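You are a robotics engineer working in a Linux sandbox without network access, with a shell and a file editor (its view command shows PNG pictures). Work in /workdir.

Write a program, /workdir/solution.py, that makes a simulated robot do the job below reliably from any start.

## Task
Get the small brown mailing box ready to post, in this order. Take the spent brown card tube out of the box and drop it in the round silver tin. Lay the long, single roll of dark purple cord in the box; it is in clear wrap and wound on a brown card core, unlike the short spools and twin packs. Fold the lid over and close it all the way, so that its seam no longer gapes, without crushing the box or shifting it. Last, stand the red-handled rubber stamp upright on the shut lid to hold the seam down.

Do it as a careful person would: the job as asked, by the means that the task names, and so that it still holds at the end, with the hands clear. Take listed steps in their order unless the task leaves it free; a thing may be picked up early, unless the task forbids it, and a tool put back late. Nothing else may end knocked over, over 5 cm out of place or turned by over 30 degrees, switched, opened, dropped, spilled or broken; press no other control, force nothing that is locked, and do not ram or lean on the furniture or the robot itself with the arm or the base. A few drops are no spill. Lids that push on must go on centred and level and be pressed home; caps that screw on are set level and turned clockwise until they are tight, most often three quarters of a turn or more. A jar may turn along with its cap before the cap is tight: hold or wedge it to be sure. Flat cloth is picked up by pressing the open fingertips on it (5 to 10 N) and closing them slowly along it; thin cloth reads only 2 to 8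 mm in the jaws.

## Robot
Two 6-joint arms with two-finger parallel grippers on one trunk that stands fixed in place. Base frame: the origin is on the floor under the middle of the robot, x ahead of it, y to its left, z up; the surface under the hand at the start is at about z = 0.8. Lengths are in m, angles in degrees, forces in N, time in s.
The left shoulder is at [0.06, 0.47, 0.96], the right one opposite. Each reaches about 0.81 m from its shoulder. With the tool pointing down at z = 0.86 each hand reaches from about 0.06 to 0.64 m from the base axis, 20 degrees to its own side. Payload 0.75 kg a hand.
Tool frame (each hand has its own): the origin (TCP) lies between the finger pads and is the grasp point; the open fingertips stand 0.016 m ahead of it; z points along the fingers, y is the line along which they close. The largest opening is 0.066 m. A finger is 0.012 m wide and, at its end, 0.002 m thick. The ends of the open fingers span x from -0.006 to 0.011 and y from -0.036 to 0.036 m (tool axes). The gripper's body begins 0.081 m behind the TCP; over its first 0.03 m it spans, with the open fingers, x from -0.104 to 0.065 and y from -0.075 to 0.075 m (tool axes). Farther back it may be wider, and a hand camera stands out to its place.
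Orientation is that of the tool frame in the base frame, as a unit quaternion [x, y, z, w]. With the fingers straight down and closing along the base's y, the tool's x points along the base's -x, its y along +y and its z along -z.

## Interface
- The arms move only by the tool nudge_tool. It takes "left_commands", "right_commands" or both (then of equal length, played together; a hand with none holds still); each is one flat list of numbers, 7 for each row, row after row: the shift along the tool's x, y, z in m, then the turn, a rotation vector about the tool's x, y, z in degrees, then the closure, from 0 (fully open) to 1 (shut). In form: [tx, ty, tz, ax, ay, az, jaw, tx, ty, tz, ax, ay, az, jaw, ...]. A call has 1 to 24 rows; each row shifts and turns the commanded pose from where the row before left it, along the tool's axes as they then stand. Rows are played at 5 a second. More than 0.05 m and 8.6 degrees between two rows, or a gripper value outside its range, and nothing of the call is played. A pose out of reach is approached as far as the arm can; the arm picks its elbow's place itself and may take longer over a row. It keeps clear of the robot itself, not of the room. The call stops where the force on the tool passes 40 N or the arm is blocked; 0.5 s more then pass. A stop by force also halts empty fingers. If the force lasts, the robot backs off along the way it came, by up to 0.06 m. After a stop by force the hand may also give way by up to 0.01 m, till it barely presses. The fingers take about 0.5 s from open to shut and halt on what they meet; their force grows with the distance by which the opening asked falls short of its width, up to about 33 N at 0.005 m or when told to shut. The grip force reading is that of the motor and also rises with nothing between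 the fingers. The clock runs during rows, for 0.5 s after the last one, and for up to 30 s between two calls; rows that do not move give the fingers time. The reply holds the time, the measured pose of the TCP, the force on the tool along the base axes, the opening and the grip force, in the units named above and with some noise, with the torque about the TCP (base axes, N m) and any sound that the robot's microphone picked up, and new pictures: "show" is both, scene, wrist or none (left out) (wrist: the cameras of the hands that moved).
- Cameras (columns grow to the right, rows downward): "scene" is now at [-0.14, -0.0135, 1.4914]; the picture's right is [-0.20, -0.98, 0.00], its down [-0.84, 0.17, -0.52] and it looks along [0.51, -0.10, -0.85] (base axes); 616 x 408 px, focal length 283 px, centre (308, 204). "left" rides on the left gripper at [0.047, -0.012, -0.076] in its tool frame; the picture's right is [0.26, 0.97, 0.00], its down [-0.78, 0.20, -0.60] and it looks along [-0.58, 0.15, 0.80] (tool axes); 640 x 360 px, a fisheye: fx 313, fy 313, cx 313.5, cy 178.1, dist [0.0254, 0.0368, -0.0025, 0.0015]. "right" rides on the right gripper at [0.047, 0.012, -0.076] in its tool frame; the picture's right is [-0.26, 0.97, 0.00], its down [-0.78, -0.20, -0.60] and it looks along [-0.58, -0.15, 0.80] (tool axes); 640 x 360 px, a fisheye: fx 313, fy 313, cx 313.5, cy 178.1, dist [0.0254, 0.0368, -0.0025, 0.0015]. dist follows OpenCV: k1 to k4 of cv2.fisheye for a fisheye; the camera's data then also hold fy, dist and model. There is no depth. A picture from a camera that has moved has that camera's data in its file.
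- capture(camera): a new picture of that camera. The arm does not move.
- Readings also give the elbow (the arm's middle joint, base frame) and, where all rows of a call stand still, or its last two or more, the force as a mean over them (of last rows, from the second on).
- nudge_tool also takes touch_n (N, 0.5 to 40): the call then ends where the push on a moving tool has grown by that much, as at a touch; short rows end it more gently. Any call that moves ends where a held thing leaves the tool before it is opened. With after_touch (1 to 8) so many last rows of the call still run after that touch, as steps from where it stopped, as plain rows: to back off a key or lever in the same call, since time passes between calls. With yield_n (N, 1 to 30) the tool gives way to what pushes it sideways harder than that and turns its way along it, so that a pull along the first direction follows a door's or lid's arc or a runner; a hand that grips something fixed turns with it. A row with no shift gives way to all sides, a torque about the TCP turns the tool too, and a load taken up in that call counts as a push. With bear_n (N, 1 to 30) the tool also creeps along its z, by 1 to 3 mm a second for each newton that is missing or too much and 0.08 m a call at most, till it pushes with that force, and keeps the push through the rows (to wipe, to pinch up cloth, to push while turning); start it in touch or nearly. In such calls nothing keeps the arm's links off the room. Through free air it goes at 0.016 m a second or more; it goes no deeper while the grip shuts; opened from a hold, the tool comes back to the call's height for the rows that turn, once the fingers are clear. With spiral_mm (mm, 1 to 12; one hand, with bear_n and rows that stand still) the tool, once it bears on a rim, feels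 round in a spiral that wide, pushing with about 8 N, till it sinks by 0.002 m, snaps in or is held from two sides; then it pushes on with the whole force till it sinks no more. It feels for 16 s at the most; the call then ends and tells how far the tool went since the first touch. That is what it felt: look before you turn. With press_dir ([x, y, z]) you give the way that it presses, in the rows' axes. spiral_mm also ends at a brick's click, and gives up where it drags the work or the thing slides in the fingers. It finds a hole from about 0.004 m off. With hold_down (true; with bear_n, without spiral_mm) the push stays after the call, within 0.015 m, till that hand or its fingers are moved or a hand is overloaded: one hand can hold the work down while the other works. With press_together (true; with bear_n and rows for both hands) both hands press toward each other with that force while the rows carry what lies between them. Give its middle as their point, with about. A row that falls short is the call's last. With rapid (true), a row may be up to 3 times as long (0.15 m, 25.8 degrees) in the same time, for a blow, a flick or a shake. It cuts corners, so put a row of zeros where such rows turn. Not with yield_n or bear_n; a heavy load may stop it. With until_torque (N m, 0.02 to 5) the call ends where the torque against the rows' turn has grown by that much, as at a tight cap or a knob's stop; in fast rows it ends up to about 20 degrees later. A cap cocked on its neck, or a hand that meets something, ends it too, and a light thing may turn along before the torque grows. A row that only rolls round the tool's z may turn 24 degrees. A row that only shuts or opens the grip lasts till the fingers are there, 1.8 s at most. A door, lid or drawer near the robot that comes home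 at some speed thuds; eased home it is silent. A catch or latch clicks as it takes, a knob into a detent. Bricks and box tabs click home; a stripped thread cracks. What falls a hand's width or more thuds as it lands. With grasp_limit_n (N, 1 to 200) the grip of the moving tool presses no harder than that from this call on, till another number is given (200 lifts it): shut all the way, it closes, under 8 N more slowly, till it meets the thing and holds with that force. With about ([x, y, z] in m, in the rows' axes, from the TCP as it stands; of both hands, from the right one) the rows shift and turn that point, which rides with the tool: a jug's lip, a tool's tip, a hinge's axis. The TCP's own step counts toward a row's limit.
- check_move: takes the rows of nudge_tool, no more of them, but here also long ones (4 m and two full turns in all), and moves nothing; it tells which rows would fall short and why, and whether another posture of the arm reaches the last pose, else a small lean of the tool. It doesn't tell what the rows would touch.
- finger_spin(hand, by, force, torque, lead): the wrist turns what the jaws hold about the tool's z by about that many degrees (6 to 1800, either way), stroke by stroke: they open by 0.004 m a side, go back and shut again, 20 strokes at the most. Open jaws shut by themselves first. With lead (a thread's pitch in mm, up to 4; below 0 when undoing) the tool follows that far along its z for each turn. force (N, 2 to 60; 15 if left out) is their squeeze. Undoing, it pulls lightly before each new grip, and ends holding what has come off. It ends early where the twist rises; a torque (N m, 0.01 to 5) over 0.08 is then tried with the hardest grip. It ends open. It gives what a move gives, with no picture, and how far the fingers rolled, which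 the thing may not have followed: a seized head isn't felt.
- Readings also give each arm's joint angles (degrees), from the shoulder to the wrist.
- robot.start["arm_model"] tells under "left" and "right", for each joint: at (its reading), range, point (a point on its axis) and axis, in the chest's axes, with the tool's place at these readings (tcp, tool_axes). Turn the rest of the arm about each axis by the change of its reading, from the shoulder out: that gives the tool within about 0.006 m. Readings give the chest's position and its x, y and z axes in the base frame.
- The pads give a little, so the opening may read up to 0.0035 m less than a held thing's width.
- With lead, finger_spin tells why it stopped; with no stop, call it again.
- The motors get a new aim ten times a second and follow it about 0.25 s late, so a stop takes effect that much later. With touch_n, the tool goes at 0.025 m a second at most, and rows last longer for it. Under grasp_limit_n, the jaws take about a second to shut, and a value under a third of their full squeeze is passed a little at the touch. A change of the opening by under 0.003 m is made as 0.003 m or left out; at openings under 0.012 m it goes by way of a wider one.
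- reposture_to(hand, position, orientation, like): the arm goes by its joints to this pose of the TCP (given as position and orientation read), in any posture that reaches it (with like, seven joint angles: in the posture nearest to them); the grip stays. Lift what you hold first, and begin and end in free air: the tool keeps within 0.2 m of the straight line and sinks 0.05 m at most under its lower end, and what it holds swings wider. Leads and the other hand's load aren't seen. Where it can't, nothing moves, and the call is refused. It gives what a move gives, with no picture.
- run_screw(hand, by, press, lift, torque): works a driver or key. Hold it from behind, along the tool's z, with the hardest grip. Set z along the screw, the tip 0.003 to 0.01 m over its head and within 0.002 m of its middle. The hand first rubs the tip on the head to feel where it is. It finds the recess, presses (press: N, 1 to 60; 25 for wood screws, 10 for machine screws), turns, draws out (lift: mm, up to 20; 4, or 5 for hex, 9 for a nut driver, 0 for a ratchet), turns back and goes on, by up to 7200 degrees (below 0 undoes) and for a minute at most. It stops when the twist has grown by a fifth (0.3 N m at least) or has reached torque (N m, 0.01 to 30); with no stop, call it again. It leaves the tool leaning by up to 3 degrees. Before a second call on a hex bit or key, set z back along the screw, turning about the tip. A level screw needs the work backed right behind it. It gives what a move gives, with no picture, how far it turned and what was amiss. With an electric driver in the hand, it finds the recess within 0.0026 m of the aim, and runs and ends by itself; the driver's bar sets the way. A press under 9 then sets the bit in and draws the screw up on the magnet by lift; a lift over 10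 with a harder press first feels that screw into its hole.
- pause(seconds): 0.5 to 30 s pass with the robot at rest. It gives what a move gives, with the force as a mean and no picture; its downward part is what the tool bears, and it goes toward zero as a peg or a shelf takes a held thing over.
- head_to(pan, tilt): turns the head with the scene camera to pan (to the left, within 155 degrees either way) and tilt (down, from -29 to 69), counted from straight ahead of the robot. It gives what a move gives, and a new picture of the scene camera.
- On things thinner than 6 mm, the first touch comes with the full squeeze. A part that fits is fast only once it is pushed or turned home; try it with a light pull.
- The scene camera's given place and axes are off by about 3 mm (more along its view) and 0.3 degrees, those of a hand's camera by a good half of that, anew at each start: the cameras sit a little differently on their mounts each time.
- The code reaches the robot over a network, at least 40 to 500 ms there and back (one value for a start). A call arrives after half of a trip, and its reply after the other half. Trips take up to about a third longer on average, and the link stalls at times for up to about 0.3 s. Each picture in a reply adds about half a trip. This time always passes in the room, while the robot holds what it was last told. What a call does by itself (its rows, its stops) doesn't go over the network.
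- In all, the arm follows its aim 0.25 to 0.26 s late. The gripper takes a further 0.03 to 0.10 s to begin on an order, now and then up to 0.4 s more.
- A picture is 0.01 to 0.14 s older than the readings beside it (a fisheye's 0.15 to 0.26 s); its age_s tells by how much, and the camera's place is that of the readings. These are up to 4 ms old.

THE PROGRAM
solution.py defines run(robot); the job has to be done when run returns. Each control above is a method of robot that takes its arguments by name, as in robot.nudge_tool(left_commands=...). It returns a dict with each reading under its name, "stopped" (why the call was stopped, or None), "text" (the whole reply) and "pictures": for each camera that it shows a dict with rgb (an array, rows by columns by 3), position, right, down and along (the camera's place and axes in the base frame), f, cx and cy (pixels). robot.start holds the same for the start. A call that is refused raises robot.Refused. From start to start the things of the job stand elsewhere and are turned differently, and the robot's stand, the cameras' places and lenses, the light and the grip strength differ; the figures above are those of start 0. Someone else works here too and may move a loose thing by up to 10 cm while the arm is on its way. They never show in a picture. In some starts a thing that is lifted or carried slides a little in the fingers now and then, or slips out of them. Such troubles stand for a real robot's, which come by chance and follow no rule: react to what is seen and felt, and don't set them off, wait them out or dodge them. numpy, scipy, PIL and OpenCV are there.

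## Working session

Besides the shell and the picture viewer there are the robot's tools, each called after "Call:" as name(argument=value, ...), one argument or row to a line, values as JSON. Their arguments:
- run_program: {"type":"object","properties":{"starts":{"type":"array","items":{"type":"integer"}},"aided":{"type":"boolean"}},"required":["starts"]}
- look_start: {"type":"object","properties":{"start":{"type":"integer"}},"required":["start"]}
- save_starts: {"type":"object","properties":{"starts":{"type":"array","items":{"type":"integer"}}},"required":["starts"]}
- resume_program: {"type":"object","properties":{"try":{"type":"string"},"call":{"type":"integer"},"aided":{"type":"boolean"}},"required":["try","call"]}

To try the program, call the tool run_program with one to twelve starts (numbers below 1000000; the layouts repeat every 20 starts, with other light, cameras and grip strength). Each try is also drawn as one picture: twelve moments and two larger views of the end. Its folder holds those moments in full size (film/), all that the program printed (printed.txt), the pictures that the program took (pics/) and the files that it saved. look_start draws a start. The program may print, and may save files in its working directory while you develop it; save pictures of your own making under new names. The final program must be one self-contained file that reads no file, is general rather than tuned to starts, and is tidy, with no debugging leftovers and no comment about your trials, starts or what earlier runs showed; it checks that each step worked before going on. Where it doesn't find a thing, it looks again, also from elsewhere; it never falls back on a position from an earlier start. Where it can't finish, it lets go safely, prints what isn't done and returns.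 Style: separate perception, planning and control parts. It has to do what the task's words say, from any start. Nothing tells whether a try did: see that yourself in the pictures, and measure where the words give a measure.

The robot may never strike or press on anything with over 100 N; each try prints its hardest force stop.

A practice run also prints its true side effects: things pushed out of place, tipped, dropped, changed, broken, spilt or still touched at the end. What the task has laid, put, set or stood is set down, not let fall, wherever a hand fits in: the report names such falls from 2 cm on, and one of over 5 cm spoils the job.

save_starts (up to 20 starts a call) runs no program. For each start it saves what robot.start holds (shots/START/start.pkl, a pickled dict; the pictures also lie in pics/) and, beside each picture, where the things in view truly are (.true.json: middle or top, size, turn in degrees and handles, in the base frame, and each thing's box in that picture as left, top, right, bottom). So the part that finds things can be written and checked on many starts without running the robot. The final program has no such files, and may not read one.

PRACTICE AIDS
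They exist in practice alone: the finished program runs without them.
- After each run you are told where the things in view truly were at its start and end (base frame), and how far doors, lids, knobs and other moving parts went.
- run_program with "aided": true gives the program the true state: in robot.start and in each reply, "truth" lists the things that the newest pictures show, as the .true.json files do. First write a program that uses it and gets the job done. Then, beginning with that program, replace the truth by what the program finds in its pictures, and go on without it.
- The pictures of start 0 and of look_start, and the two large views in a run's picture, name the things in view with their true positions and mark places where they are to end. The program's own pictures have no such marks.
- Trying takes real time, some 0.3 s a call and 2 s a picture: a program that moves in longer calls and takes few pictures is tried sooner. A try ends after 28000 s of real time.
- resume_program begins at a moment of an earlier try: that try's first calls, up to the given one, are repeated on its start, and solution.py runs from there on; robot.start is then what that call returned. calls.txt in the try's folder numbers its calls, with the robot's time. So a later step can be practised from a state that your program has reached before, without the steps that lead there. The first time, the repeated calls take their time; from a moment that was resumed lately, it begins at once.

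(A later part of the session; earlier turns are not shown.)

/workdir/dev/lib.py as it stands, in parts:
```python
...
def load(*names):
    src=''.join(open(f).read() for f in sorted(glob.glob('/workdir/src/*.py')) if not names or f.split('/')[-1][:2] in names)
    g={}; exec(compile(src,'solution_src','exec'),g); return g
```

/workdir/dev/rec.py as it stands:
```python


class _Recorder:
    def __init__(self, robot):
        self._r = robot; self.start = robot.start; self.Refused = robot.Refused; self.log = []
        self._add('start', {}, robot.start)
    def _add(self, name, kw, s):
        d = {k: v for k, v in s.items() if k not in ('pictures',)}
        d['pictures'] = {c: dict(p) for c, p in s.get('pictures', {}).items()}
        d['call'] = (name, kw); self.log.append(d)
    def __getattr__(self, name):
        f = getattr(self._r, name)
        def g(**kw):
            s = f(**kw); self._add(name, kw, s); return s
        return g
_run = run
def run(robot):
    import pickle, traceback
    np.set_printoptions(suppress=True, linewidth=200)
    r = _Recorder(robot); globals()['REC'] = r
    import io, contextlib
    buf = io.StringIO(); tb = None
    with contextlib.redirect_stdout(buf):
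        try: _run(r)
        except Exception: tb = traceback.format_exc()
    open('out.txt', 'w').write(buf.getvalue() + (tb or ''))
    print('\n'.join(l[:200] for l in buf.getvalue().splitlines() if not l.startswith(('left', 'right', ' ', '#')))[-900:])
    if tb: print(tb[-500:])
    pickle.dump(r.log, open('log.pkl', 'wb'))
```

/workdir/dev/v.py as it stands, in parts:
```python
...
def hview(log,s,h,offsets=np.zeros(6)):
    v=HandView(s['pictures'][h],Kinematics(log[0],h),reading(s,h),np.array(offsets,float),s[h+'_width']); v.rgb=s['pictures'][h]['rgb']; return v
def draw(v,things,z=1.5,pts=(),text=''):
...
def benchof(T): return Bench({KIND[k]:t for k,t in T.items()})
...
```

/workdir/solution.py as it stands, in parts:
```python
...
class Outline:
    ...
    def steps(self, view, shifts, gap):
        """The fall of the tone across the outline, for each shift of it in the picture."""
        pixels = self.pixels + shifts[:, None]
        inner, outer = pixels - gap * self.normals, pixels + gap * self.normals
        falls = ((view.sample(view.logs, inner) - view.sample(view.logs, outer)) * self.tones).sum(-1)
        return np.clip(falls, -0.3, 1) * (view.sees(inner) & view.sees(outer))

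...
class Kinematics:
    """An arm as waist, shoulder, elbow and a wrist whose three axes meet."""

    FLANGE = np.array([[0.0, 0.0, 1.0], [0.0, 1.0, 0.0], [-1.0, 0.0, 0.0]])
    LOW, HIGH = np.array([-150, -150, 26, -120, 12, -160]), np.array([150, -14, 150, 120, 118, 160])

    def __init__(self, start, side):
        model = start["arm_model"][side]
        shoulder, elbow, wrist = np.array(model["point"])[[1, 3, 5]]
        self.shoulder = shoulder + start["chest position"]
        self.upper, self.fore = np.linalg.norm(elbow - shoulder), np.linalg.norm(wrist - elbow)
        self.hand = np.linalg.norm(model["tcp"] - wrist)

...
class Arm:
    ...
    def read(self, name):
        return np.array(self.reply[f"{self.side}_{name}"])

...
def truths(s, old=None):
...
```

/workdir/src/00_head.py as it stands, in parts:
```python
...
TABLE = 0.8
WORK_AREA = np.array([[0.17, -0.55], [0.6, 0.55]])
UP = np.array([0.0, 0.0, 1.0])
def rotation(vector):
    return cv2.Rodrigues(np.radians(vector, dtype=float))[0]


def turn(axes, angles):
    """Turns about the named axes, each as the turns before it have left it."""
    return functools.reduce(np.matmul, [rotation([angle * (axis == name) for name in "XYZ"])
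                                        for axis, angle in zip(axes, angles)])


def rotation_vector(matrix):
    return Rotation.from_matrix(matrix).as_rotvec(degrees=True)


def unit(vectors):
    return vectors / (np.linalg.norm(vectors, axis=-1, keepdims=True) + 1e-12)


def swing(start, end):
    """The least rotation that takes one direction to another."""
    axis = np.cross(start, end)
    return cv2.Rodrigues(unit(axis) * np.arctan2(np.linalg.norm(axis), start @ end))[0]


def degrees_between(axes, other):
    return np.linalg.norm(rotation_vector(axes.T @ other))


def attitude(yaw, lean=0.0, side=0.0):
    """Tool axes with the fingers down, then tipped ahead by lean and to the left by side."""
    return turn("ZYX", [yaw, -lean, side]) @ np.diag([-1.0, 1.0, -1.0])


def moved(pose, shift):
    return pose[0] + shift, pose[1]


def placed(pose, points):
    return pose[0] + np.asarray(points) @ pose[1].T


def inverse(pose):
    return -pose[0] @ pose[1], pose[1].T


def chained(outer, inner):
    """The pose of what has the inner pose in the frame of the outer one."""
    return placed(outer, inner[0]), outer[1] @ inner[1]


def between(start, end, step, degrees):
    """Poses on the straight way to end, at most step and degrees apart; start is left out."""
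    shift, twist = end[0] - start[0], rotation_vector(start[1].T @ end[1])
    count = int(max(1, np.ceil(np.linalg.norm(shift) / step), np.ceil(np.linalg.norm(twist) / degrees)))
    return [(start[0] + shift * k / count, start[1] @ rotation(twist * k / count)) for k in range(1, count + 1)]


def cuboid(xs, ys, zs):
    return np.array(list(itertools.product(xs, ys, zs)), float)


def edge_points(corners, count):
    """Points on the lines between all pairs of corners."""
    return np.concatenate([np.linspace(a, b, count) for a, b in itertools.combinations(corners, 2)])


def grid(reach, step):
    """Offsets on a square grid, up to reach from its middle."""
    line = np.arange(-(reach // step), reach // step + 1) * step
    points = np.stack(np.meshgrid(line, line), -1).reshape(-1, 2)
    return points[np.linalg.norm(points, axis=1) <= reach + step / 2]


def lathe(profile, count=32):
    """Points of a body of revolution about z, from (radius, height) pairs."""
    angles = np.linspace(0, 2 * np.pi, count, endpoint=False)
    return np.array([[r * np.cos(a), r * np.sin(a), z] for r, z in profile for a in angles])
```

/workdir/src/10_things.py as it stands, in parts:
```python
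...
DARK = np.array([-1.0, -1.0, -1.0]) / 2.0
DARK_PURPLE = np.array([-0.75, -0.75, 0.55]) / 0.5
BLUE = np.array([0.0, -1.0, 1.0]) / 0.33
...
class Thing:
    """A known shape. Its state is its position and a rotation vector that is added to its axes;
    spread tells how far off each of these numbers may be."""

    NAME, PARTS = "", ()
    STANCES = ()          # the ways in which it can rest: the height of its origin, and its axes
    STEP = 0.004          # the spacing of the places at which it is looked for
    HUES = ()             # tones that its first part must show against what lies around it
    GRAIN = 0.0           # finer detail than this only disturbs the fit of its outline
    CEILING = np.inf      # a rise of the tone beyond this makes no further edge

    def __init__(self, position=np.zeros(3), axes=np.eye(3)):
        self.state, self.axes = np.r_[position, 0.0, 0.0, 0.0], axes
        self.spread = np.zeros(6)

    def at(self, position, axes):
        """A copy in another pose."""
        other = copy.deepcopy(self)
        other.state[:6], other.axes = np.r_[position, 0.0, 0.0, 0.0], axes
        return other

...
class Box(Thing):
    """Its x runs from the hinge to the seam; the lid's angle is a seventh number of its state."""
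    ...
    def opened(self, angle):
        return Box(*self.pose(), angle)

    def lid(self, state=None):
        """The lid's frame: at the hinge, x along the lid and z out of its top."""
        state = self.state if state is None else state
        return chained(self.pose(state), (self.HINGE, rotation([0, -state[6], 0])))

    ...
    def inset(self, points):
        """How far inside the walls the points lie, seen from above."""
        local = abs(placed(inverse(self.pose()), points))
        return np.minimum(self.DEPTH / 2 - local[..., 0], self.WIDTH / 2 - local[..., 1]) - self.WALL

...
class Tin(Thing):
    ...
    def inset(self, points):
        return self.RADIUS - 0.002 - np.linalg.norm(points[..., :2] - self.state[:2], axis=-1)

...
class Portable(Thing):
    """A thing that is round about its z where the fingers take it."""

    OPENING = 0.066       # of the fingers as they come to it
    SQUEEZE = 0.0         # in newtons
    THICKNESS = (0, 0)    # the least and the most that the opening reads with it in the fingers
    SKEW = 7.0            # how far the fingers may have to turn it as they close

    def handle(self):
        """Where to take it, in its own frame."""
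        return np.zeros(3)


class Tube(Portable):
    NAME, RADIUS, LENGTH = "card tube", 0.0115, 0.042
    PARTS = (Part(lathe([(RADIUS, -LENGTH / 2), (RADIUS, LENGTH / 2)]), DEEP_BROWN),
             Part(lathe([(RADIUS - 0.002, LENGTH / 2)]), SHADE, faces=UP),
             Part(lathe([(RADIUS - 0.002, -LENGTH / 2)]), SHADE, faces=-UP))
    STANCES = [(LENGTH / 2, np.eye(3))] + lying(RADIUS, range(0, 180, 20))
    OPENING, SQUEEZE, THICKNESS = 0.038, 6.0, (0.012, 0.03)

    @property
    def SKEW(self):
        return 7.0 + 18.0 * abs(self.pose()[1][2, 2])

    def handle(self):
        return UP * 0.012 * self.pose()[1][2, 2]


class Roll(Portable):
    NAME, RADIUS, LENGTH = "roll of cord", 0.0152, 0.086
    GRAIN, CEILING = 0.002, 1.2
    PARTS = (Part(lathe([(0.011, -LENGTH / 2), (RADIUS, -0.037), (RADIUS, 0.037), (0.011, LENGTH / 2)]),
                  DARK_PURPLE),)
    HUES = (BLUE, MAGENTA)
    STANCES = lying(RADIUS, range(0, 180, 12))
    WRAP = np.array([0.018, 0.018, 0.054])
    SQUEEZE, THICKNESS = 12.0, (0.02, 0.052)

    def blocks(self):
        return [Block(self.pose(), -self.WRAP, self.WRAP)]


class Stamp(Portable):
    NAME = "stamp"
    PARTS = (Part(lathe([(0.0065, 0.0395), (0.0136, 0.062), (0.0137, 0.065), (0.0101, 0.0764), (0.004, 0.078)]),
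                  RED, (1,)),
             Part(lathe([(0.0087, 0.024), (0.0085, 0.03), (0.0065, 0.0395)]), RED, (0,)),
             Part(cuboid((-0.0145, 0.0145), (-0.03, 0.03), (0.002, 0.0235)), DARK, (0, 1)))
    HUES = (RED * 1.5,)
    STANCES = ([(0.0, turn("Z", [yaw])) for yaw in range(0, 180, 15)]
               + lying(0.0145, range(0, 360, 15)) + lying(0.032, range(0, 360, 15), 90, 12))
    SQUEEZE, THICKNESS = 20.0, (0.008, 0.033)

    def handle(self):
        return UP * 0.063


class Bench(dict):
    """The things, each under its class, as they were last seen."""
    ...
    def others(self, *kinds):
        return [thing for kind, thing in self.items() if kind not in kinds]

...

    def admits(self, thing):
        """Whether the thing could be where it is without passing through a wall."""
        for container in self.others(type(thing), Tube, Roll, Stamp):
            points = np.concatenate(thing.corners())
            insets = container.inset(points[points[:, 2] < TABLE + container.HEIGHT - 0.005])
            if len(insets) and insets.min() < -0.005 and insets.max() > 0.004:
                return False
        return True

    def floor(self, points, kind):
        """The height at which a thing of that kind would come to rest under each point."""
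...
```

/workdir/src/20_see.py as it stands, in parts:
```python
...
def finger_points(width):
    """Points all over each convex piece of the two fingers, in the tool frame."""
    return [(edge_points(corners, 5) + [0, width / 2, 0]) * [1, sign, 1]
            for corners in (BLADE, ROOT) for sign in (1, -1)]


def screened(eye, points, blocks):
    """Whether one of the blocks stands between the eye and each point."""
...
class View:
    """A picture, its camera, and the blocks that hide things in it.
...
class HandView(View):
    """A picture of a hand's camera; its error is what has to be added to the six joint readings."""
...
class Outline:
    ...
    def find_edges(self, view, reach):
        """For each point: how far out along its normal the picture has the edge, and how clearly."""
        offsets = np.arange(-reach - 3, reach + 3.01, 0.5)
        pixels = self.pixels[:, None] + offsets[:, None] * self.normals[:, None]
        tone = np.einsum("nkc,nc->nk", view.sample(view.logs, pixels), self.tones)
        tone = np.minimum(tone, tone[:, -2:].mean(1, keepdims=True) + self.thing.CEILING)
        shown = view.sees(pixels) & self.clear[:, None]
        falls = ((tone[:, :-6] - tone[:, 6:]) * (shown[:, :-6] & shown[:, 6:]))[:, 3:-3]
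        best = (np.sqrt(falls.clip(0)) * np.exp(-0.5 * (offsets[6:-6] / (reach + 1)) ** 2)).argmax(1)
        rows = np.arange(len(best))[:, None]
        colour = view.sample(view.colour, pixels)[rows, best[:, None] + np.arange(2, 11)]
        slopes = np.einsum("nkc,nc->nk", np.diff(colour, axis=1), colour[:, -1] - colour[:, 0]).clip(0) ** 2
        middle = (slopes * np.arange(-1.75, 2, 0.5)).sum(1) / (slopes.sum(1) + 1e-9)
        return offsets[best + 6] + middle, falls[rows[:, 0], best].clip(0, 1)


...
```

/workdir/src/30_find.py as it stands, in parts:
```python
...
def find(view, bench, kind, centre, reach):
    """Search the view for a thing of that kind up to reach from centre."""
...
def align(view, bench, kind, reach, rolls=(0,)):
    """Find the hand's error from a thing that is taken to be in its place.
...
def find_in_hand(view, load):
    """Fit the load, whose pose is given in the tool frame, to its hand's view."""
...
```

```bash
cd /workdir; python3 - <<'E'
s=open('src/10_things.py').read()
s=s.replace('''    CEILING = np.inf      # a rise of the tone beyond this makes no further edge
''','').replace('''    NAME, RADIUS, LENGTH = "roll of cord", 0.0152, 0.086
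    GRAIN, CEILING = 0.002, 1.2
''','''    NAME, RADIUS, LENGTH, GRAIN = "roll of cord", 0.0152, 0.086, 0.0014
''').replace("np.array([-0.75, -0.75, 0.55]) / 0.5","np.array([-0.72, -0.72, 0.65]) / 0.45").replace("SKEW = 7.0  ","SKEW = 4.0  ").replace("7.0 + 18.0 *","4.0 + 21.0 *")
s=s.replace('''    def admits(self''','''    def holder(self, point):
        """The kind of container that the point is in or over, if any."""
        return next((kind for kind in (Tin, Box) if self[kind].inset(point) > -0.005), None)

    def admits(self''')
open('src/10_things.py','w').write(s)
s=open('src/20_see.py').read()
s=s.replace("        tone = np.minimum(tone, tone[:, -2:].mean(1, keepdims=True) + self.thing.CEILING)\n","")
open('src/20_see.py','w').write(s)
s=open('src/00_head.py').read()
s=s.replace('''    """The least rotation that takes one direction to another."""
    axis = np.cross(start, end)
    return cv2.Rodrigues(unit(axis) * np.arctan2(np.linalg.norm(axis), start @ end))[0]''','''    """The least rotation that takes one direction to another, or an array of such."""
    angle = np.arccos((start * end).sum(-1, keepdims=True).clip(-1, 1))
    return Rotation.from_rotvec(unit(np.cross(start, end)) * angle).as_matrix()''')
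open('src/00_head.py','w').write(s)
E
cat > src/40_plan.py <<'E'
# ======================================================================== planning

HOVER = 0.04          # how far back from a grasp the hand takes its last look
HEADROOM = 0.018      # how far over a rim a load hangs before it is lowered
RELEASE = 0.012       # how much the fingers open to let go
TIP = np.array([0.003, 0.0, 0.018])
EYE, GAZE = np.array([0.047, 0.0, -0.076]), np.array([-0.434, 0.0, 0.901])
BODY = np.concatenate([edge_points(cuboid((-0.028, 0.028), (-0.075, 0.075), (-0.111, -0.081)), 9),
                       edge_points(cuboid((-0.104, 0), (-0.028, 0.028), (-0.111, -0.081)), 6),
                       edge_points(cuboid((0.028, 0.065), (-0.034, 0.034), (-0.111, -0.07)), 4),
                       lathe([(0.045, -z) for z in np.arange(0.12, 0.26, 0.02)], 12)])

# The attitudes of the tool that are tried, and what each costs for leaning oddly.
ANGLES = cuboid(range(-180, 180, 15), range(-54, 67, 8), range(-24, 25, 8))
ATTITUDES = np.array([attitude(*angles) for angles in ANGLES])
ODDNESS = abs(ANGLES[:, 1] - 18) / 16 + abs(ANGLES[:, 2]) / 7

# Where a thing is to go: the spot under its middle, the ways that its z may point (None for any),
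# the heights from which it may be let go, the rim to pass over, and the thing that the spot is in or on.
Goal = namedtuple("Goal", "spot ways drops rim landmark")
Transfer = namedtuple("Transfer", "cost arm grasp release goal")


class Kinematics:
    """An arm as waist, shoulder, elbow and a wrist whose three axes meet."""

    FLANGE = np.array([[0.0, 0.0, 1.0], [0.0, 1.0, 0.0], [-1.0, 0.0, 0.0]])
    LOW, HIGH = np.array([-150, -150, 28, -120, 12, -160]), np.array([150, -14, 150, 120, 118, 160])

    def __init__(self, start, side):
        model = start["arm_model"][side]
        shoulder, elbow, wrist = np.array(model["point"])[[1, 3, 5]]
        self.shoulder = shoulder + start["chest position"]
        self.upper, self.fore = np.linalg.norm(elbow - shoulder), np.linalg.norm(wrist - elbow)
        self.hand = np.linalg.norm(model["tcp"] - wrist)

    def joints(self, pose):
        """The joint angles for a pose, or for arrays of positions and axes."""
        a, b = self.upper, self.fore
        x, y, z = (pose[0] - self.hand * pose[1][..., 2] - self.shoulder).T
        far = np.sqrt(x * x + y * y + z * z).clip(0.05, a + b - 0.001)
        waist = np.arctan2(y, x)
        rise = np.arctan2(z, np.hypot(x, y)) + np.arccos((a * a + far * far - b * b) / (2 * a * far))
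        bend = np.arccos((far * far - a * a - b * b) / (2 * a * b))
        fore = Rotation.from_euler("ZY", np.transpose([waist, bend - rise])).inv().as_matrix()
        wrist = np.moveaxis(fore @ pose[1] @ self.FLANGE.T, (-2, -1), (0, 1))
        return np.degrees([waist, -rise, bend, np.arctan2(wrist[1, 0], -wrist[2, 0]),
                           np.arccos(wrist[0, 0].clip(-1, 1)), np.arctan2(wrist[0, 1], wrist[0, 2])]).T

    def pose(self, joints):
        upper = turn("ZY", joints[:2])
        fore = upper @ rotation([0, joints[2], 0])
        axes = fore @ turn("XYX", joints[3:]) @ self.FLANGE
        return self.shoulder + self.upper * upper[:, 0] + self.fore * fore[:, 0] + self.hand * axes[:, 2], axes

    def strain(self, *poses):
        """What the worst of the poses costs for a twisted wrist and for joints near the end of their range."""
        joints = np.array([self.joints(pose) for pose in poses])
        room = np.minimum(joints - self.LOW, self.HIGH - joints).min(-1)
        cost = 0.7 * (12 - room).clip(0) + abs(joints[..., 3]) / 40 + abs(joints[..., 5]) / 90
        return np.where(room < 0, np.inf, cost).max(0)

    def sweep(self, start, end, step):
        """Poses on the way that the joints take from start to end, each kept in its range."""
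        first, last = self.joints(start), self.joints(end).clip(self.LOW, self.HIGH)
        count = max(len(between(start, end, step, 7)), int(abs(last - first).max() / 6))
        return [self.pose(joints) for joints in np.linspace(first, last, count + 1)[1:]]


def hand_points(width, load=None):
    """Points all over the hand and over its load, in the tool frame."""
    blocks = load.blocks() if load else []
    return np.concatenate([*finger_points(width), BODY]
                          + [placed(pose, edge_points(cuboid(*zip(low, high)), 5)) for pose, low, high in blocks])


def clearance(pose, points, blocks):
    """The least distance of the tool's points from the blocks."""
    least = np.inf
    for frame, low, high in blocks:
        local = placed(chained(inverse(frame), pose), points)
        beyond = np.maximum(low - local, local - high)
        least = min(least, (np.linalg.norm(beyond.clip(0), axis=1) + beyond.max(1).clip(None, 0)).min())
    return least


def risk(poses, points, blocks, margin=0.011):
    """What it costs that the tool comes nearer to the blocks than the margin."""
    gap = np.inf
    for pose in poses:
        gap = min(gap, clearance(pose, points, blocks))
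        if gap < 0.001:
            return np.inf
    return 16 * max(0, 1 - gap / margin) ** 1.5


def ranked(costs, surcharge, bound, count=1):
    """The cheapest options under the bound as (total cost, index); the slow surcharge is asked sparingly."""
    best = []
    for index in np.argsort(costs):
        if costs[index] >= (best[-1][0] if len(best) == count else bound):
            break
        total = costs[index] + surcharge(index)
        if total < bound:
            best = sorted(best + [(total, index)])[:count]
    return best


def route(kinematics, start, goal, points, blocks, step, margin=0.025):
    """The direct or else the lowest way to the goal that keeps the margin, or else the clearest."""
    ends = [(pose[0], clearance(pose, points, blocks) - 0.003) for pose in (start, goal)]

    def shortfall(pose):
        wanted = min(margin, *(gap + 0.3 * np.linalg.norm(pose[0] - position) for position, gap in ends))
        return wanted - clearance(pose, points, blocks)

    def way(height, step):
        up, over = (kinematics.sweep(pose, moved(pose, UP * max(height - pose[0][2], 0)), 1)[-1]
                    for pose in (start, goal))
        return between(start, up, step, 7) + [up] + kinematics.sweep(up, over, step) + between(over, goal, step, 7)

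    options = []
    for height in min(start[0][2], goal[0][2]) + np.arange(0, 0.24, 0.015):
        options.append((max(map(shortfall, way(height, 0.012))), height))
        if options[-1][0] <= 0:
            break
    return way(min(options)[1], step)


def viewpoint(arm, bench, point, tool, distance):
    """A pose, with axes near the given ones, whose camera looks at the point from that far; or None."""
    tools = np.concatenate([[tool], ATTITUDES[(ANGLES[:, 2] == 0) & (ANGLES[:, 1] > -20)]])
    positions = point - tools @ (EYE + distance * GAZE)
    turns = np.degrees(Rotation.from_matrix(tools @ tool.T).magnitude())
    flatness = np.degrees(np.arccos(-(tools @ GAZE)[:, 2]))
    costs = arm.kinematics.strain((positions, tools)) + turns / 10 + (flatness - 46).clip(0) / 4
    points, blocks = hand_points(arm.OPEN, arm.load), bench.blocks(type(arm.load))
    screens = bench[Box].blocks() if Box in bench else []

    def surcharge(index):
        pose = positions[index], tools[index]
        return risk([pose], points, blocks, 0.03) + 15 * screened(placed(pose, EYE), point[None], screens)[0]

    return next(((positions[index], tools[index]) for _, index in ranked(costs, surcharge, 50)), None)


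def lowest_tip(tools, width):
    """How far the lower fingertip is above the TCP."""
    return (tools[..., 2, :] @ cuboid((-0.002, 0.007), (-width / 2, width / 2), [0.017]).T).min(-1)


def backed(pose, distance):
    return moved(pose, -distance * pose[1][..., 2])


def in_hand(grasp, thing):
    """The thing in the tool frame, as the closing fingers will centre and turn it."""
    position, axes = chained(inverse(grasp), thing.pose())
    handle = placed((position, axes), thing.handle()) * [1, 0, 1]
    axes = swing(axes[:, 2], unit(axes[:, 2] * [1, 0, 1])) @ axes
    return thing.at(handle - axes @ thing.handle(), axes)


def plan_grasps(arm, bench, thing, count):
    """The cheapest poses in which to close the fingers on the thing, as (cost, pose)."""
    axis, handle = thing.pose()[1][:, 2], placed(thing.pose(), thing.handle())
    tools = turn("Z", [np.degrees(np.arctan2(axis[1], axis[0])) * (abs(axis[2]) < 0.9)]) @ ATTITUDES
    square = abs(tools[:, :, 1] @ axis) < np.sin(np.radians(thing.SKEW))
    tools, oddness = np.repeat(tools[square], 3, 0), np.repeat(ODDNESS[square], 3)
    shallows = np.resize([0, 0.006, 0.011], len(tools))
    poses = handle - shallows[:, None] * tools[:, :, 2], tools
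    costs = oddness + 250 * shallows + arm.kinematics.strain(poses, backed(poses, HOVER), moved(poses, 0.05 * UP))
    costs[poses[0][:, 2] + lowest_tip(tools, thing.OPENING) < bench.floor(handle, type(thing)) + 0.003] = np.inf
    points, blocks = hand_points(thing.OPENING), bench.blocks(type(thing))

    def surcharge(index):
        pose = poses[0][index], tools[index]
        return risk([pose, backed(pose, HOVER / 2), backed(pose, HOVER), moved(pose, 0.03 * UP)], points, blocks)

    return [(cost, (poses[0][index], tools[index])) for cost, index in ranked(costs, surcharge, 30, count)]


def over_rim(release, load, goal):
    """The pose over the release in which the load hangs clear of the goal's rim."""
    bottom = placed(release, np.concatenate(load.corners()))[:, 2].min()
    return moved(release, UP * (goal.rim + HEADROOM - bottom))


def plan_release(arm, bench, load, goal, width, near=None):
    """The cheapest pose, if possible with axes near the given ones, in which to let go of the load."""
    tools, costs = ATTITUDES, ODDNESS
    if near is not None:
        tools = np.concatenate([[near], tools])
        costs = np.r_[0, costs] / 2 + np.degrees(Rotation.from_matrix(tools @ near.T).magnitude()) / 5
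    if goal.ways is not None:
        axes = tools @ load.pose()[1][:, 2]
        wanted = goal.ways[(axes @ goal.ways.T).argmax(1)]
        close = (axes * wanted).sum(1) > np.cos(np.radians(10))
        tools, costs = (swing(axes, wanted) @ tools)[close], costs[close]
    corners = tools @ np.concatenate(load.corners()).T
    bottoms = np.minimum(corners[:, 2].min(1), lowest_tip(tools, width) - 0.001)
    positions = goal.spot - np.c_[(corners.min(2) + corners.max(2))[:, :2] / 2, bottoms]
    positions = np.concatenate([positions + drop * UP for drop in goal.drops])
    tools = np.concatenate([tools] * len(goal.drops))
    rise = UP * (goal.rim + HEADROOM - goal.spot[2])
    costs = (np.concatenate([costs + (drop / 0.012) ** 2 for drop in goal.drops])
             + arm.kinematics.strain((positions, tools), (positions + rise, tools)))
    points, blocks = hand_points(width + RELEASE), bench.blocks(type(load))

    def surcharge(index):
        return risk([(positions[index] + rise * share, tools[index]) for share in (0, 0.5, 1)], points, blocks)

    return next(((cost, (positions[index], tools[index])) for cost, index in ranked(costs, surcharge, 30)),
                (np.inf, None))


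def plan_transfer(arms, bench, thing, goal):
    """The cheapest way for one arm to take the thing to the goal."""
    best = Transfer(np.inf, None, None, None, goal)
    for arm in arms:
        for cost, grasp in plan_grasps(arm, bench, thing, 16):
            if cost < best.cost:
                extra, release = plan_release(arm, bench, in_hand(grasp, thing), goal, thing.WIDTH)
                if cost + extra < best.cost:
                    best = Transfer(cost + extra, arm, grasp, release, goal)
    return best


def free_spots(bench, kind, near):
    """Bare spots on the bench, apart from each other, the nearest to a point first."""
    spots = np.insert(grid(0.3, 0.02) + [0.3, near[1]], 2, TABLE, axis=1)
    blocks = [block for thing in bench.others(kind) for block in thing.blocks()]
    column, chosen = np.outer(np.arange(0, 0.15, 0.02), UP), []
    for spot in sorted(spots[abs(spots[:, 0] - 0.35) < 0.12], key=lambda spot: np.linalg.norm(spot - near)):
        if (all(np.linalg.norm(spot - other) > 0.09 for other in chosen)
                and clearance((spot, np.eye(3)), column, blocks) > 0.07):
            chosen.append(spot)
            yield spot


def on_bench(spot, axes):
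    return Goal(spot, axes[None, :, 2], (0,), TABLE, None)


def plan_move(arms, bench, thing, goal):
    """The transfer to the goal or, if that is awkward, to a stop on the bench from which it is easier."""
    best = plan_transfer(arms, bench, thing, goal)
    bound = best.cost - 6
    if bound > 12:
        for spot in itertools.islice(free_spots(bench, type(thing), thing.middle()), 4):
            for height, axes in thing.stops():
                onward = plan_transfer(arms, bench, thing.at(spot + height * UP, axes), goal)
                if onward.cost < bound:
                    first = plan_transfer(arms, bench, thing, on_bench(spot, axes))
                    if max(first.cost, onward.cost) < bound:
                        best, bound = first, max(first.cost, onward.cost)
            if bound < 12:
                break
    return best


def plan_fold(arms, bench):
    """An arm, and the poses in which its shut fingertips push the lid over till it is nearly shut."""
    box = bench[Box]
    angles = np.linspace(box.angle + 20, 12, int(box.angle / 5) + 3)
    tips = np.array([placed(box.opened(angle).lid(), [0.088, 0, 0.001]) for angle in angles])
    level = ANGLES[:, 2] == 0
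    tools, points = ATTITUDES[level], hand_points(0)
    points = points[points[:, 2] < -0.035]
    stages = [(tip, bench.blocks(Box) + box.opened(min(angle, box.angle)).blocks())
              for tip, angle in zip(tips[::3], angles[::3])]

    def surcharge(index):
        tool = tools[index]
        return max(risk([(tip - tool @ TIP, tool)], points, blocks, 0.015) for tip, blocks in stages)

    options = []
    for arm in arms:
        costs = ODDNESS[level] + arm.kinematics.strain(*((tip - tools @ TIP, tools) for tip in tips))
        options += [(cost, arm, tools[index]) for cost, index in ranked(costs, surcharge, 30)]
    if not options:
        return None, []
    _, arm, tool = min(options, key=lambda option: option[0])
    return arm, [(tip - tool @ TIP, tool) for tip in tips]


E
python3 - <<'E'
s=open('/workdir/src/10_things.py').read()
s=s.replace('''    THICKNESS = (0, 0)    # the least and the most that the opening reads with it in the fingers
''','''    WIDTH = 0.0           # what the opening reads with it in the fingers
    WIDTHS = (0.0, 0.0)   # and the least and the most that it may read
''')
s=s.replace("OPENING, SQUEEZE, THICKNESS = 0.038, 6.0, (0.012, 0.03)","OPENING, SQUEEZE, WIDTH, WIDTHS = 0.038, 6.0, 0.023, (0.012, 0.03)")
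s=s.replace("SQUEEZE, THICKNESS = 12.0, (0.02, 0.052)","SQUEEZE, WIDTH, WIDTHS = 12.0, 0.04, (0.02, 0.052)")
s=s.replace("SQUEEZE, THICKNESS = 20.0, (0.008, 0.033)","SQUEEZE, WIDTH, WIDTHS = 20.0, 0.026, (0.008, 0.033)")
s=s.replace('''        return np.zeros(3)

''','''        return np.zeros(3)

    def stops(self):
        """Stances in which it may be put down on the way: its first one, and its present one turned round."""
        position, axes = self.pose()
        height = position[2] - np.concatenate(self.corners())[:, 2].min()
        return self.STANCES[:1] + [(height, turn("Z", [yaw]) @ axes) for yaw in (0, 70, -70) if abs(axes[2, 2]) < 0.5]

''',1)
open('/workdir/src/10_things.py','w').write(s)
E
cat > src/50_control.py <<'E'
# ======================================================================== control


class Slipped(Exception):
    """The load has left the fingers."""


class Arm:
    """One arm, moved by the true pose of its tool; load is what it holds, in the tool frame.

    Each joint has to be led by its PLAY in the way that it moves; sag is what it falls short by
    beyond that, and offsets are what the pictures show its reading to be off by.
    """

    PLAY = np.array([0.2, 0.7, 0.55, 0.2, 0.2, 0.25])
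    OPEN = 0.066

    def __init__(self, robot, side):
        self.robot, self.side, self.reply, self.load = robot, side, robot.start, None
        self.kinematics = Kinematics(robot.start, side)
        self.offsets, self.sag, self.way = np.zeros(6), np.zeros(6), np.zeros(6)
        self.aim = self.kinematics.joints(self.reading())
        self.jaw = float(np.clip(1 - self.width() / self.OPEN, 0, 1))
        self.home = np.array([0.22, np.copysign(0.45, self.kinematics.shoulder[1]), 1.05]), attitude(0)

    def width(self):
        return self.reply[f"{self.side}_width"]

    def reading(self):
        return (np.array(self.reply[f"{self.side}_position"]),
                Rotation.from_quat(self.reply[f"{self.side}_orientation"]).as_matrix())

    def joints(self):
        return self.kinematics.joints(self.reading()) + self.offsets

    def pose(self):
        return self.kinematics.pose(self.joints())

    def holds(self, thing):
        return thing.WIDTHS[0] < self.width() < thing.WIDTHS[1]

    def play(self, rows, **options):
        """Play one call; returns whether it ran to its end."""
        commands = {f"{self.side}_commands": np.ravel([[*row, self.jaw] for row in rows]).astype(float).tolist()}
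        self.reply = self.robot.nudge_tool(**commands, **{"show": "none", **options})
        stopped = self.reply["stopped"]
        if stopped or "bear_n" in options:
            self.aim = self.kinematics.joints(self.reading())
            self.way[:], self.sag[:] = 0, 0
        if self.load and stopped:
            self.reply = self.robot.pause(seconds=1.0)
        if self.load and not self.holds(self.load):
            raise Slipped
        return not stopped

    def wait(self, rows=1, **options):
        return self.play(np.zeros((rows, 6)), **options)

    def follow(self, poses, free=True):
        """Go through the poses, a row each; returns whether nothing stopped it.

        At the end of a move through free air the arm learns its sag.
        """
        joints, aim, rows = self.joints(), self.kinematics.pose(self.aim), []
        for pose in poses:
            goal = self.kinematics.joints(pose)
            self.way = np.clip(self.way + (goal - joints) / 0.15, -1, 1)
            joints, self.aim = goal, goal - self.offsets + self.sag + self.PLAY * self.way
            for position, axes in between(aim, self.kinematics.pose(self.aim), 0.049, 8.4):
                rows.append([*(position - aim[0]) @ aim[1], *rotation_vector(aim[1].T @ axes)])
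                aim = position, axes
        if not all(self.play(rows[first:first + 24]) for first in range(0, len(rows), 24)):
            return False
        if free:
            self.sag = np.clip(self.sag + 0.7 * (joints - self.joints()), -2, 2)
        return True

    def go(self, pose, step=0.008):
        return self.follow(between(self.pose(), pose, step, 4))

    def settle(self, pose, tolerance=0.002):
        """Go to the pose, and make up for what the soft joints fall short by."""
        for _ in range(3):
            if np.linalg.norm(self.pose()[0] - pose[0]) < tolerance:
                break
            if not self.go(pose, 0.006):
                return False
        return True

    def rise(self, height):
        return self.follow(self.kinematics.sweep(self.pose(), moved(self.pose(), height * UP), 0.008))

    def bear_down(self, depth, force):
        """Sink by feel, by the depth and a little more at most, and press with the force."""
        self.wait(min(int(depth / 0.0032) + 4, 24), bear_n=force, press_dir=(-UP @ self.pose()[1]).tolist())

    def grip(self, width, force=15.0):
        jaw = float(np.clip(1 - width / self.OPEN, 0, 1))
        if jaw != self.jaw:
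            self.jaw = jaw
            self.wait(2, grasp_limit_n=force)

    def let_go(self):
        self.load = None
        self.grip(self.width() + RELEASE)

    def look(self, spread):
        """The view of the hand's camera, in which the joints' offsets may be off by the spread."""
        self.wait(show="wrist")
        view = HandView(self.reply["pictures"][self.side], self.kinematics, self.reading(), self.offsets, self.width())
        view.spread = spread
        return view


E
cat > src/60_job.py <<'E'
# ======================================================================== the job

# How far the joints' offsets may be off: before any look, after one elsewhere, and after one close by.
UNKNOWN = np.array([1.2, 1.2, 1.5, 2.0, 2.0, 3.0])
ROUGH = np.array([0.4, 0.4, 0.4, 1.0, 1.0, 1.0])
FINE = np.array([0.15, 0.15, 0.15, 0.3, 0.3, 0.3])
SEEN = 0.5            # the least rating of a sighting that is believed
SHUT = 2.5            # the most that the lid's angle may measure when it is shut


class Unfinished(Exception):
    """The job can't go on."""


def in_tin(bench):
    spot = np.r_[bench[Tin].state[:2], TABLE + Tin.FLOOR]
    return Goal(spot, None, (0.005, 0.011, 0.017, 0.035), TABLE + Tin.HEIGHT, Tin)


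def in_box(bench):
    pose = bench[Box].pose()
    return Goal(placed(pose, [0.004, 0, Box.FLOOR]), np.outer([1, -1], pose[1][:, 1]), (0,), TABLE + Box.HEIGHT, Box)


def on_lid(bench):
    spot = placed(bench[Box].opened(0).lid(), [0.069, 0, 0.001])
    return Goal(spot, UP[None], (0,), spot[2], Box)


def arrived(bench, thing, goal):
    """Whether the thing rests, pointing as it should, in or on the goal's landmark."""
    corners, axis = np.concatenate(thing.corners()), thing.pose()[1][:, 2]
    if goal.rim > goal.spot[2]:
        return bench[goal.landmark].inset(corners).min() > -0.006 and corners[:, 2].max() < goal.rim + 0.003
    return np.linalg.norm((thing.middle() - goal.spot)[:2]) < 0.02 and (goal.ways @ axis).max() > 0.98


class Job:
    def __init__(self, robot):
        self.robot, self.bench = robot, Bench()
        self.arms = [Arm(robot, side) for side in ("left", "right")]
        self.steps = [("drop the card tube in the tin", lambda: self.deliver(Tube, in_tin)),
                      ("lay the roll of cord in the box", lambda: self.deliver(Roll, in_box)),
                      ("close the lid", self.shut_lid),
                      ("stand the stamp on the lid", lambda: self.deliver(Stamp, on_lid))]

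    # ---------------------------------------------------------------- getting about

    def travel(self, arm, goal):
        for other in self.arms:
            if other is not arm and goal is not arm.home:
                self.park(other)
        points, blocks = hand_points(arm.width(), arm.load), self.bench.blocks(type(arm.load))
        for _ in range(3):
            if arm.follow(route(arm.kinematics, arm.pose(), goal, points, blocks, 0.015 if arm.load else 0.03)):
                return
        raise Unfinished(f"the {arm.side} arm is blocked")

    def park(self, arm):
        if np.linalg.norm(arm.pose()[0] - arm.home[0]) > 0.06:
            self.travel(arm, arm.home)

    def nearest_arm(self, point):
        """The arm that holds something or else the one nearest to the point, and easy axes for its tool there."""
        arm = min(self.arms, key=lambda arm: (not arm.load, np.linalg.norm(point - arm.kinematics.shoulder)))
        x, y, _ = point - arm.kinematics.shoulder
        return arm, attitude(np.degrees(np.arctan2(y, x)), 15)

    # ---------------------------------------------------------------- looking

    def look_at(self, arm, point, tool, distance, spread):
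        pose = viewpoint(arm, self.bench, point, tool, distance)
        if pose:
            self.travel(arm, pose)
            if not arm.load:
                arm.grip(arm.OPEN)
        return self.look(arm, spread)

    def look(self, arm, spread):
        """The hand's view; it also shows where the hand's load is now."""
        view = arm.look(spread)
        if arm.load:
            sighting = find_in_hand(view, arm.load)
            if sighting.rating > 0.35:
                arm.load = sighting.thing
            self.bench[type(arm.load)] = arm.load.at(*chained(arm.pose(), arm.load.pose()))
        return view

    def overview(self, pan=0, tilt=52):
        return View(self.robot.head_to(pan=pan, tilt=tilt)["pictures"]["scene"])

    def further_views(self, near):
        """Views from the head, and then from the hands over all of the bench, nearest to a point first."""
        for arm in self.arms:
            if not arm.load:
                self.park(arm)
        for pan, tilt in ((0, 52), (25, 42), (-25, 42)):
            yield self.overview(pan, tilt)
        spots = cuboid((0.28, 0.44), np.arange(-0.4, 0.41, 0.16), [TABLE + 0.02])
        for spot in sorted(spots, key=lambda spot: np.linalg.norm(spot - near)):
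            arm, tool = self.nearest_arm(spot)
            if not arm.load:
                yield self.look_at(arm, spot, tool, 0.3, FINE)

    def search(self, kind):
        """Put the thing on the bench wherever it seems to be, and yield each time, till no view is left."""
        near = self.bench[kind].middle() if kind in self.bench else np.r_[WORK_AREA.mean(0), TABLE]
        for view in self.further_views(near):
            sighting = find(view, self.bench, kind, near, 1.0)
            if sighting.rating > SEEN:
                self.bench[kind] = sighting.thing
                yield
        raise Unfinished(f"the {kind.NAME} is nowhere to be seen")

    def survey(self):
        for arm in self.arms:
            self.park(arm)
        view, middle = self.overview(), np.r_[WORK_AREA.mean(0), TABLE]
        for kind in (Box, Tin, Stamp, Roll):
            sighting = find(view, self.bench, kind, middle, 1.0)
            if sighting.rating > SEEN:
                self.bench[kind] = sighting.thing
            else:
                next(self.search(kind))
        self.bench[Tube] = Tube(placed(self.bench[Box].pose(), UP * (Box.FLOOR + Tube.LENGTH / 2)))

    def sight(self, arm, kind, tool):
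        """Look at the box or the tin and learn the arm's offsets from it; returns the view."""
        hints = self.search(kind)
        while True:
            known = arm.offsets.any()
            view = self.look_at(arm, self.bench[kind].middle() + 0.015 * UP, tool, 0.25 if kind is Box else 0.19,
                                ROUGH if known and kind is Tin else UNKNOWN)
            sighting = align(view, self.bench, kind, 0.03, (-4, 0, 4) if known else (-8, -4, 0, 4, 8))
            if sighting.rating > SEEN:
                self.bench[kind], arm.offsets = sighting.thing, sighting.error
                view.error, view.spread = sighting.error, FINE / 3
                return view
            next(hints)

    def inspect(self, arm, kind, tool):
        """Find a portable thing from close by; returns the arm that saw it."""
        hints = self.search(kind)
        while True:
            point = self.bench[kind].middle()
            holder = self.bench.holder(point)
            view = self.sight(arm, holder, tool) if holder else self.look_at(arm, point, tool, 0.19, FINE)
            sighting = find(view, self.bench, kind, point, 0.13)
            if sighting.rating > SEEN:
                self.bench[kind] = sighting.thing
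                return arm
            next(hints)
            arm, tool = self.nearest_arm(self.bench[kind].middle())

    def still_there(self, arm, view, kind, tolerance):
        """Whether the hand's view shows the thing about where it was; if so, it corrects the arm's offsets."""
        sighting = align(view, self.bench, kind, 0.015)
        there = sighting.rating > SEEN and np.linalg.norm(view.tool(sighting.error)[0] - view.tool()[0]) < tolerance
        if there:
            arm.offsets = sighting.error
        return there

    def unmoved(self, kind):
        """Whether the head's camera shows the thing where it was."""
        point = self.bench[kind].middle()
        sighting = find(self.overview(), self.bench, kind, point, 0.03)
        return sighting.rating > SEEN and np.linalg.norm(sighting.thing.middle() - point) < 0.008

    # ---------------------------------------------------------------- handling

    def pick(self, arm, kind, grasp, tolerance):
        """Take the thing, unless it has gone from its place; returns whether the hand has it."""
        thing, hover = self.bench[kind], backed(grasp, HOVER)
        arm.grip(thing.OPENING)
        self.travel(arm, hover)
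        if not (arm.settle(hover, 0.004) and self.still_there(arm, self.look(arm, ROUGH), kind, tolerance)):
            return False
        if arm.settle(backed(grasp, HOVER / 2 + 0.005)) and arm.settle(grasp):
            arm.grip(0, thing.SQUEEZE)
            if arm.holds(thing):
                arm.load = in_hand(arm.pose(), thing)
                arm.rise(0.025)
                return True
            arm.grip(thing.OPENING)
        arm.go(hover)
        return False

    def put(self, arm, goal_on, tool):
        """Set the load down at the goal and let go of it; returns whether that could be done."""
        kind = type(arm.load)
        for _ in range(5):
            goal = goal_on(self.bench)
            _, release = plan_release(arm, self.bench, arm.load, goal, arm.width(), tool)
            if not release:
                return False
            self.travel(arm, over_rim(release, arm.load, goal))
            view, tool = self.look(arm, ROUGH), release[1]
            if goal.landmark and not (self.still_there(arm, view, goal.landmark, 0.015) or self.unmoved(goal.landmark)):
                self.sight(arm, goal.landmark, tool)
                continue
            _, release = plan_release(arm, self.bench, arm.load, goal, arm.width(), tool)
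            if release and degrees_between(tool, release[1]) < 12 and self.lower(arm, release, goal):
                self.bench[kind] = arm.load.at(*chained(arm.pose(), arm.load.pose()))
                arm.let_go()
                arm.rise(goal.rim - goal.spot[2] + 0.04)
                return True
        return False

    def lower(self, arm, release, goal):
        """Bring the load down to the release; if it meets something on the way, go back up."""
        hover = over_rim(release, arm.load, goal)
        arm.go(hover)
        if not arm.settle(moved(hover, -0.008 * UP)):
            return False
        if goal.drops[0]:
            arm.go(release, 0.006)
        else:
            arm.bear_down(arm.pose()[0][2] - release[0][2], 3)
        if arm.pose()[0][2] - release[0][2] < 0.01:
            return True
        arm.go(hover)
        return False

    def put_aside(self, arm):
        """Set the load down on a bare spot of the bench, the way up that it is best held."""
        thing = arm.load.at(*chained(arm.pose(), arm.load.pose()))
        for spot in itertools.islice(free_spots(self.bench, type(thing), thing.middle()), 4):
            for _, axes in sorted(thing.STANCES, key=lambda stance: -stance[1][:, 2] @ thing.axes[:, 2])[:1]:
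                if self.put(arm, lambda bench: on_bench(spot, axes), arm.pose()[1]):
                    return
        raise Unfinished(f"there is no room to set the {thing.NAME} down")

    def note_slip(self, arm):
        """Expect the load on whatever is under the hand, and take the hand away from it."""
        kind, point = type(arm.load), placed(arm.pose(), arm.load.middle())
        height, axes = kind.STANCES[0]
        self.bench[kind], arm.load = kind(np.r_[point[:2], self.bench.floor(point, kind) + height], axes), None
        arm.rise(0.05)

    # ---------------------------------------------------------------- the steps

    def deliver(self, kind, goal_on):
        """Bring a thing to its goal, from wherever it is or gets to, till a look shows it there."""
        plan = plan_transfer(self.arms, self.bench, self.bench[kind], goal_on(self.bench))
        arm, tool = (plan.arm, plan.grasp[1]) if plan.arm else self.nearest_arm(self.bench[kind].middle())
        offsets_at_box = {}
        for attempt in range(14):
            if plan.arm is arm and arm not in offsets_at_box and self.bench.holder(self.bench[kind].middle()) is None:
                self.sight(arm, Box, plan.release[1])
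                offsets_at_box[arm] = arm.offsets
            arm = self.inspect(arm, kind, tool)
            goal = goal_on(self.bench)
            if arrived(self.bench, self.bench[kind], goal):
                return
            plan = plan_move(self.arms, self.bench, self.bench[kind], goal)
            if not plan.arm:
                raise Unfinished(f"no hand can get at the {kind.NAME}")
            seen_as_taken = plan.arm is arm and degrees_between(tool, plan.grasp[1]) < 35
            arm, tool = plan.arm, plan.grasp[1]
            try:
                if seen_as_taken and self.pick(arm, kind, plan.grasp, 0.007 + 0.001 * attempt):
                    tool = plan.release[1]
                    if plan.goal.landmark is Box:
                        arm.offsets = offsets_at_box.get(arm, arm.offsets)
                    if not self.put(arm, goal_on if plan.goal is goal else lambda bench: plan.goal, tool):
                        self.put_aside(arm)
            except Slipped:
                self.note_slip(arm)
        raise Unfinished(f"the {kind.NAME} would not get to its place")

    def shut_lid(self):
        """Fold the lid over with a fingertip and press it home, till a look shows it shut."""
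        for force in (4, 6, 8):
            arm, stroke = plan_fold(self.arms, self.bench)
            if not arm:
                raise Unfinished("no hand can get at the lid")
            arm.grip(0, 5)
            self.travel(arm, stroke[0])
            if arm.follow(stroke, free=False):
                arm.bear_down(0.025, force)
            self.bench[Box] = self.bench[Box].opened(0)
            arm.rise(0.04)
            self.sight(arm, Box, attitude(np.copysign(90, -arm.home[0][1]), 20))
            if self.bench[Box].angle < SHUT:
                return
        raise Unfinished("the lid would not shut")

    def do(self):
        self.survey()
        while self.steps:
            self.steps[0][1]()
            self.steps.pop(0)

    def withdraw(self):
        """Leave both hands empty and clear of the things."""
        for arm in self.arms:
            try:
                if arm.load:
                    self.put_aside(arm)
            except Slipped:
                self.note_slip(arm)
            except Unfinished:
                arm.bear_down(0.06, 3)
                arm.let_go()
                arm.rise(0.06)
        for arm in self.arms:
            self.park(arm)


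def run(robot):
    job = Job(robot)
    for stage in (job.do, job.withdraw):
        try:
            stage()
        except (Unfinished, Slipped, robot.Refused) as trouble:
            print(f"Stopped: {trouble}.")
    print("Not done: " + "; ".join(name for name, _ in job.steps) + "." if job.steps else "The box is ready to post.")
E
cat > dev/trace.py <<'E'


def _trace():
    import time
    def fmt(x):
        if isinstance(x, Sighting): return 'S(%.2f %s)' % (x.rating, fmt(x.thing))
        if isinstance(x, Transfer): return 'T(%.1f %s %s -> %s %s)' % (x.cost, x.arm and x.arm.side, fmt(x.grasp), fmt(x.release), fmt(x.goal.landmark))
        if isinstance(x, Box): return 'Box%s yaw %.1f lid %.1f' % (x.state[:2].round(4), rotation_vector(x.pose()[1])[2], x.angle)
        if isinstance(x, Thing): return '%s%s z%s' % (type(x).__name__, x.pose()[0].round(4), x.pose()[1][:, 2].round(2))
        if isinstance(x, type): return x.__name__
        if isinstance(x, Arm): return x.side
        if isinstance(x, np.ndarray) and x.shape == (3, 3):
            a = Rotation.from_matrix(x @ np.diag([-1., 1, -1])).as_euler('ZYX', degrees=True); return '<%d,%d,%d>' % tuple(np.round(a * [1, -1, 1]))
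        if isinstance(x, np.ndarray): return str(x.round(3))
        if isinstance(x, Goal): return ''
        if isinstance(x, tuple): return '(' + ' '.join(fmt(y) for y in x) + ')'
        if isinstance(x, (float, np.floating)): return '%.3f' % x
        return str(x) if isinstance(x, (bool, np.bool_, int, str, type(None))) else ''
    def wrap(owner, name, args=True):
        f = owner[name] if isinstance(owner, dict) else getattr(owner, name)
        def g(*a, **k):
            t = time.process_time(); r = f(*a, **k); extra = ''
            if name in ('find', 'align') and r.error is not None and isinstance(a[0], HandView): extra = ' d%s e%s' % (((a[0].tool(r.error)[0] - a[0].tool()[0]) * 1e3).round(0), r.error.round(1))
            if name in ('find', 'align', 'find_in_hand'): REC.log[-1].setdefault('seen', []).append((name, r.rating, r.thing and (type(r.thing).__name__, r.thing.state, r.thing.axes), r.error))
            if isinstance(a[0], Arm) and not isinstance(owner, dict): extra = ' at %s w%.3f F%s' % (a[0].pose()[0].round(4), a[0].width(), np.round(a[0].reply[a[0].side + '_force']))
            print(' %3d %s %s => %s%s %.0fs' % (len(REC.log) - 1, name, ' '.join(filter(None, map(fmt, a))) if args else '', fmt(r), extra, time.process_time() - t)); return r
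        if isinstance(owner, dict): owner[name] = g
        else: setattr(owner, name, g)
    for n in ('find', 'align'): wrap(globals(), n, False)
    for n in ('find_in_hand',): wrap(globals(), n)
    for n in ('plan_move',): wrap(globals(), n, False)
    for n in ('settle', 'bear_down', 'grip', 'rise'): wrap(Arm, n)
    for n in ('travel', 'pick', 'put', 'lower', 'note_slip', 'unmoved', 'put_aside'): wrap(Job, n)
    play = Arm.play
    def p(self, rows, **o):
        n = len(REC.log)
        try: return play(self, rows, **o)
        finally:
            s = REC.log[n]; snd = [l for l in s['text'].splitlines() if 'sound' in l.lower() or 'hear' in l.lower()]
            if s['stopped'] or snd: print('! %d %s %s' % (n, s['stopped'], snd))
    Arm.play = p
_trace()
E
cat > dev/mk.sh <<'E'
#!/bin/bash
# mk.sh [extras] -> traced solution.py ; mk.sh final -> clean
cd /workdir
if [ "$1" = final ]; then cat src/*.py > solution.py; else cat src/*.py dev/trace.py "$@" dev/rec.py > solution.py; fi
python3 -m py_compile solution.py && wc -l solution.py
E
cat > dev/p1.py <<'E'
from v import *
from types import SimpleNamespace as NS
def ang(x): return '<%d,%d,%d>'%tuple(np.round(Rotation.from_matrix(x@np.diag([-1.,1,-1])).as_euler('ZYX',degrees=True)*[1,-1,1]))
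def show(p): return '%.1f %s %s -> %s%s'%(p.cost,p.arm.side[0],ang(p.grasp[1]),ang(p.release[1]),'' if p.goal.landmark else ' STOP%s'%p.goal.spot[:2].round(2)) if p.arm else 'NONE'
def setup(k):
    st=pickle.load(open(f'/workdir/shots/{k}/start.pkl','rb')); import json; T={}
    for c in ('left','right','scene'):
        d=json.load(open(f'/workdir/shots/{k}/pics/000_{c}.true.json')); T=truths({'truth':d if isinstance(d,list) else d['things']},T)
    return [Arm(NS(start=st),s) for s in ('left','right')],benchof(T)
if __name__=='__main__':
  for k in range(20):
    arms,B=setup(k)
    if len(B)<5: print(k,'missing'); continue
    t0=time.time(); o=[show(plan_move(arms,B,B[Tube],in_tin(B)))]; del B[Tube]; o.append(show(plan_move(arms,B,B[Roll],in_box(B)))); del B[Roll]
    a,s=plan_fold(arms,B); o.append(a.side[0]+ang(s[0][1])); B[Box]=B[Box].opened(0); o.append(show(plan_move(arms,B,B[Stamp],on_lid(B))))
    print(k,'%.2f'%B[Box].state[1],' | '.join(o),'%.0fs'%(time.time()-t0))
E
cd dev; python3 p1.py
```

```text
Still running in the background as job /tmp/bash_jobs.1000/c06f301ea8e0 (pid 3199).
```

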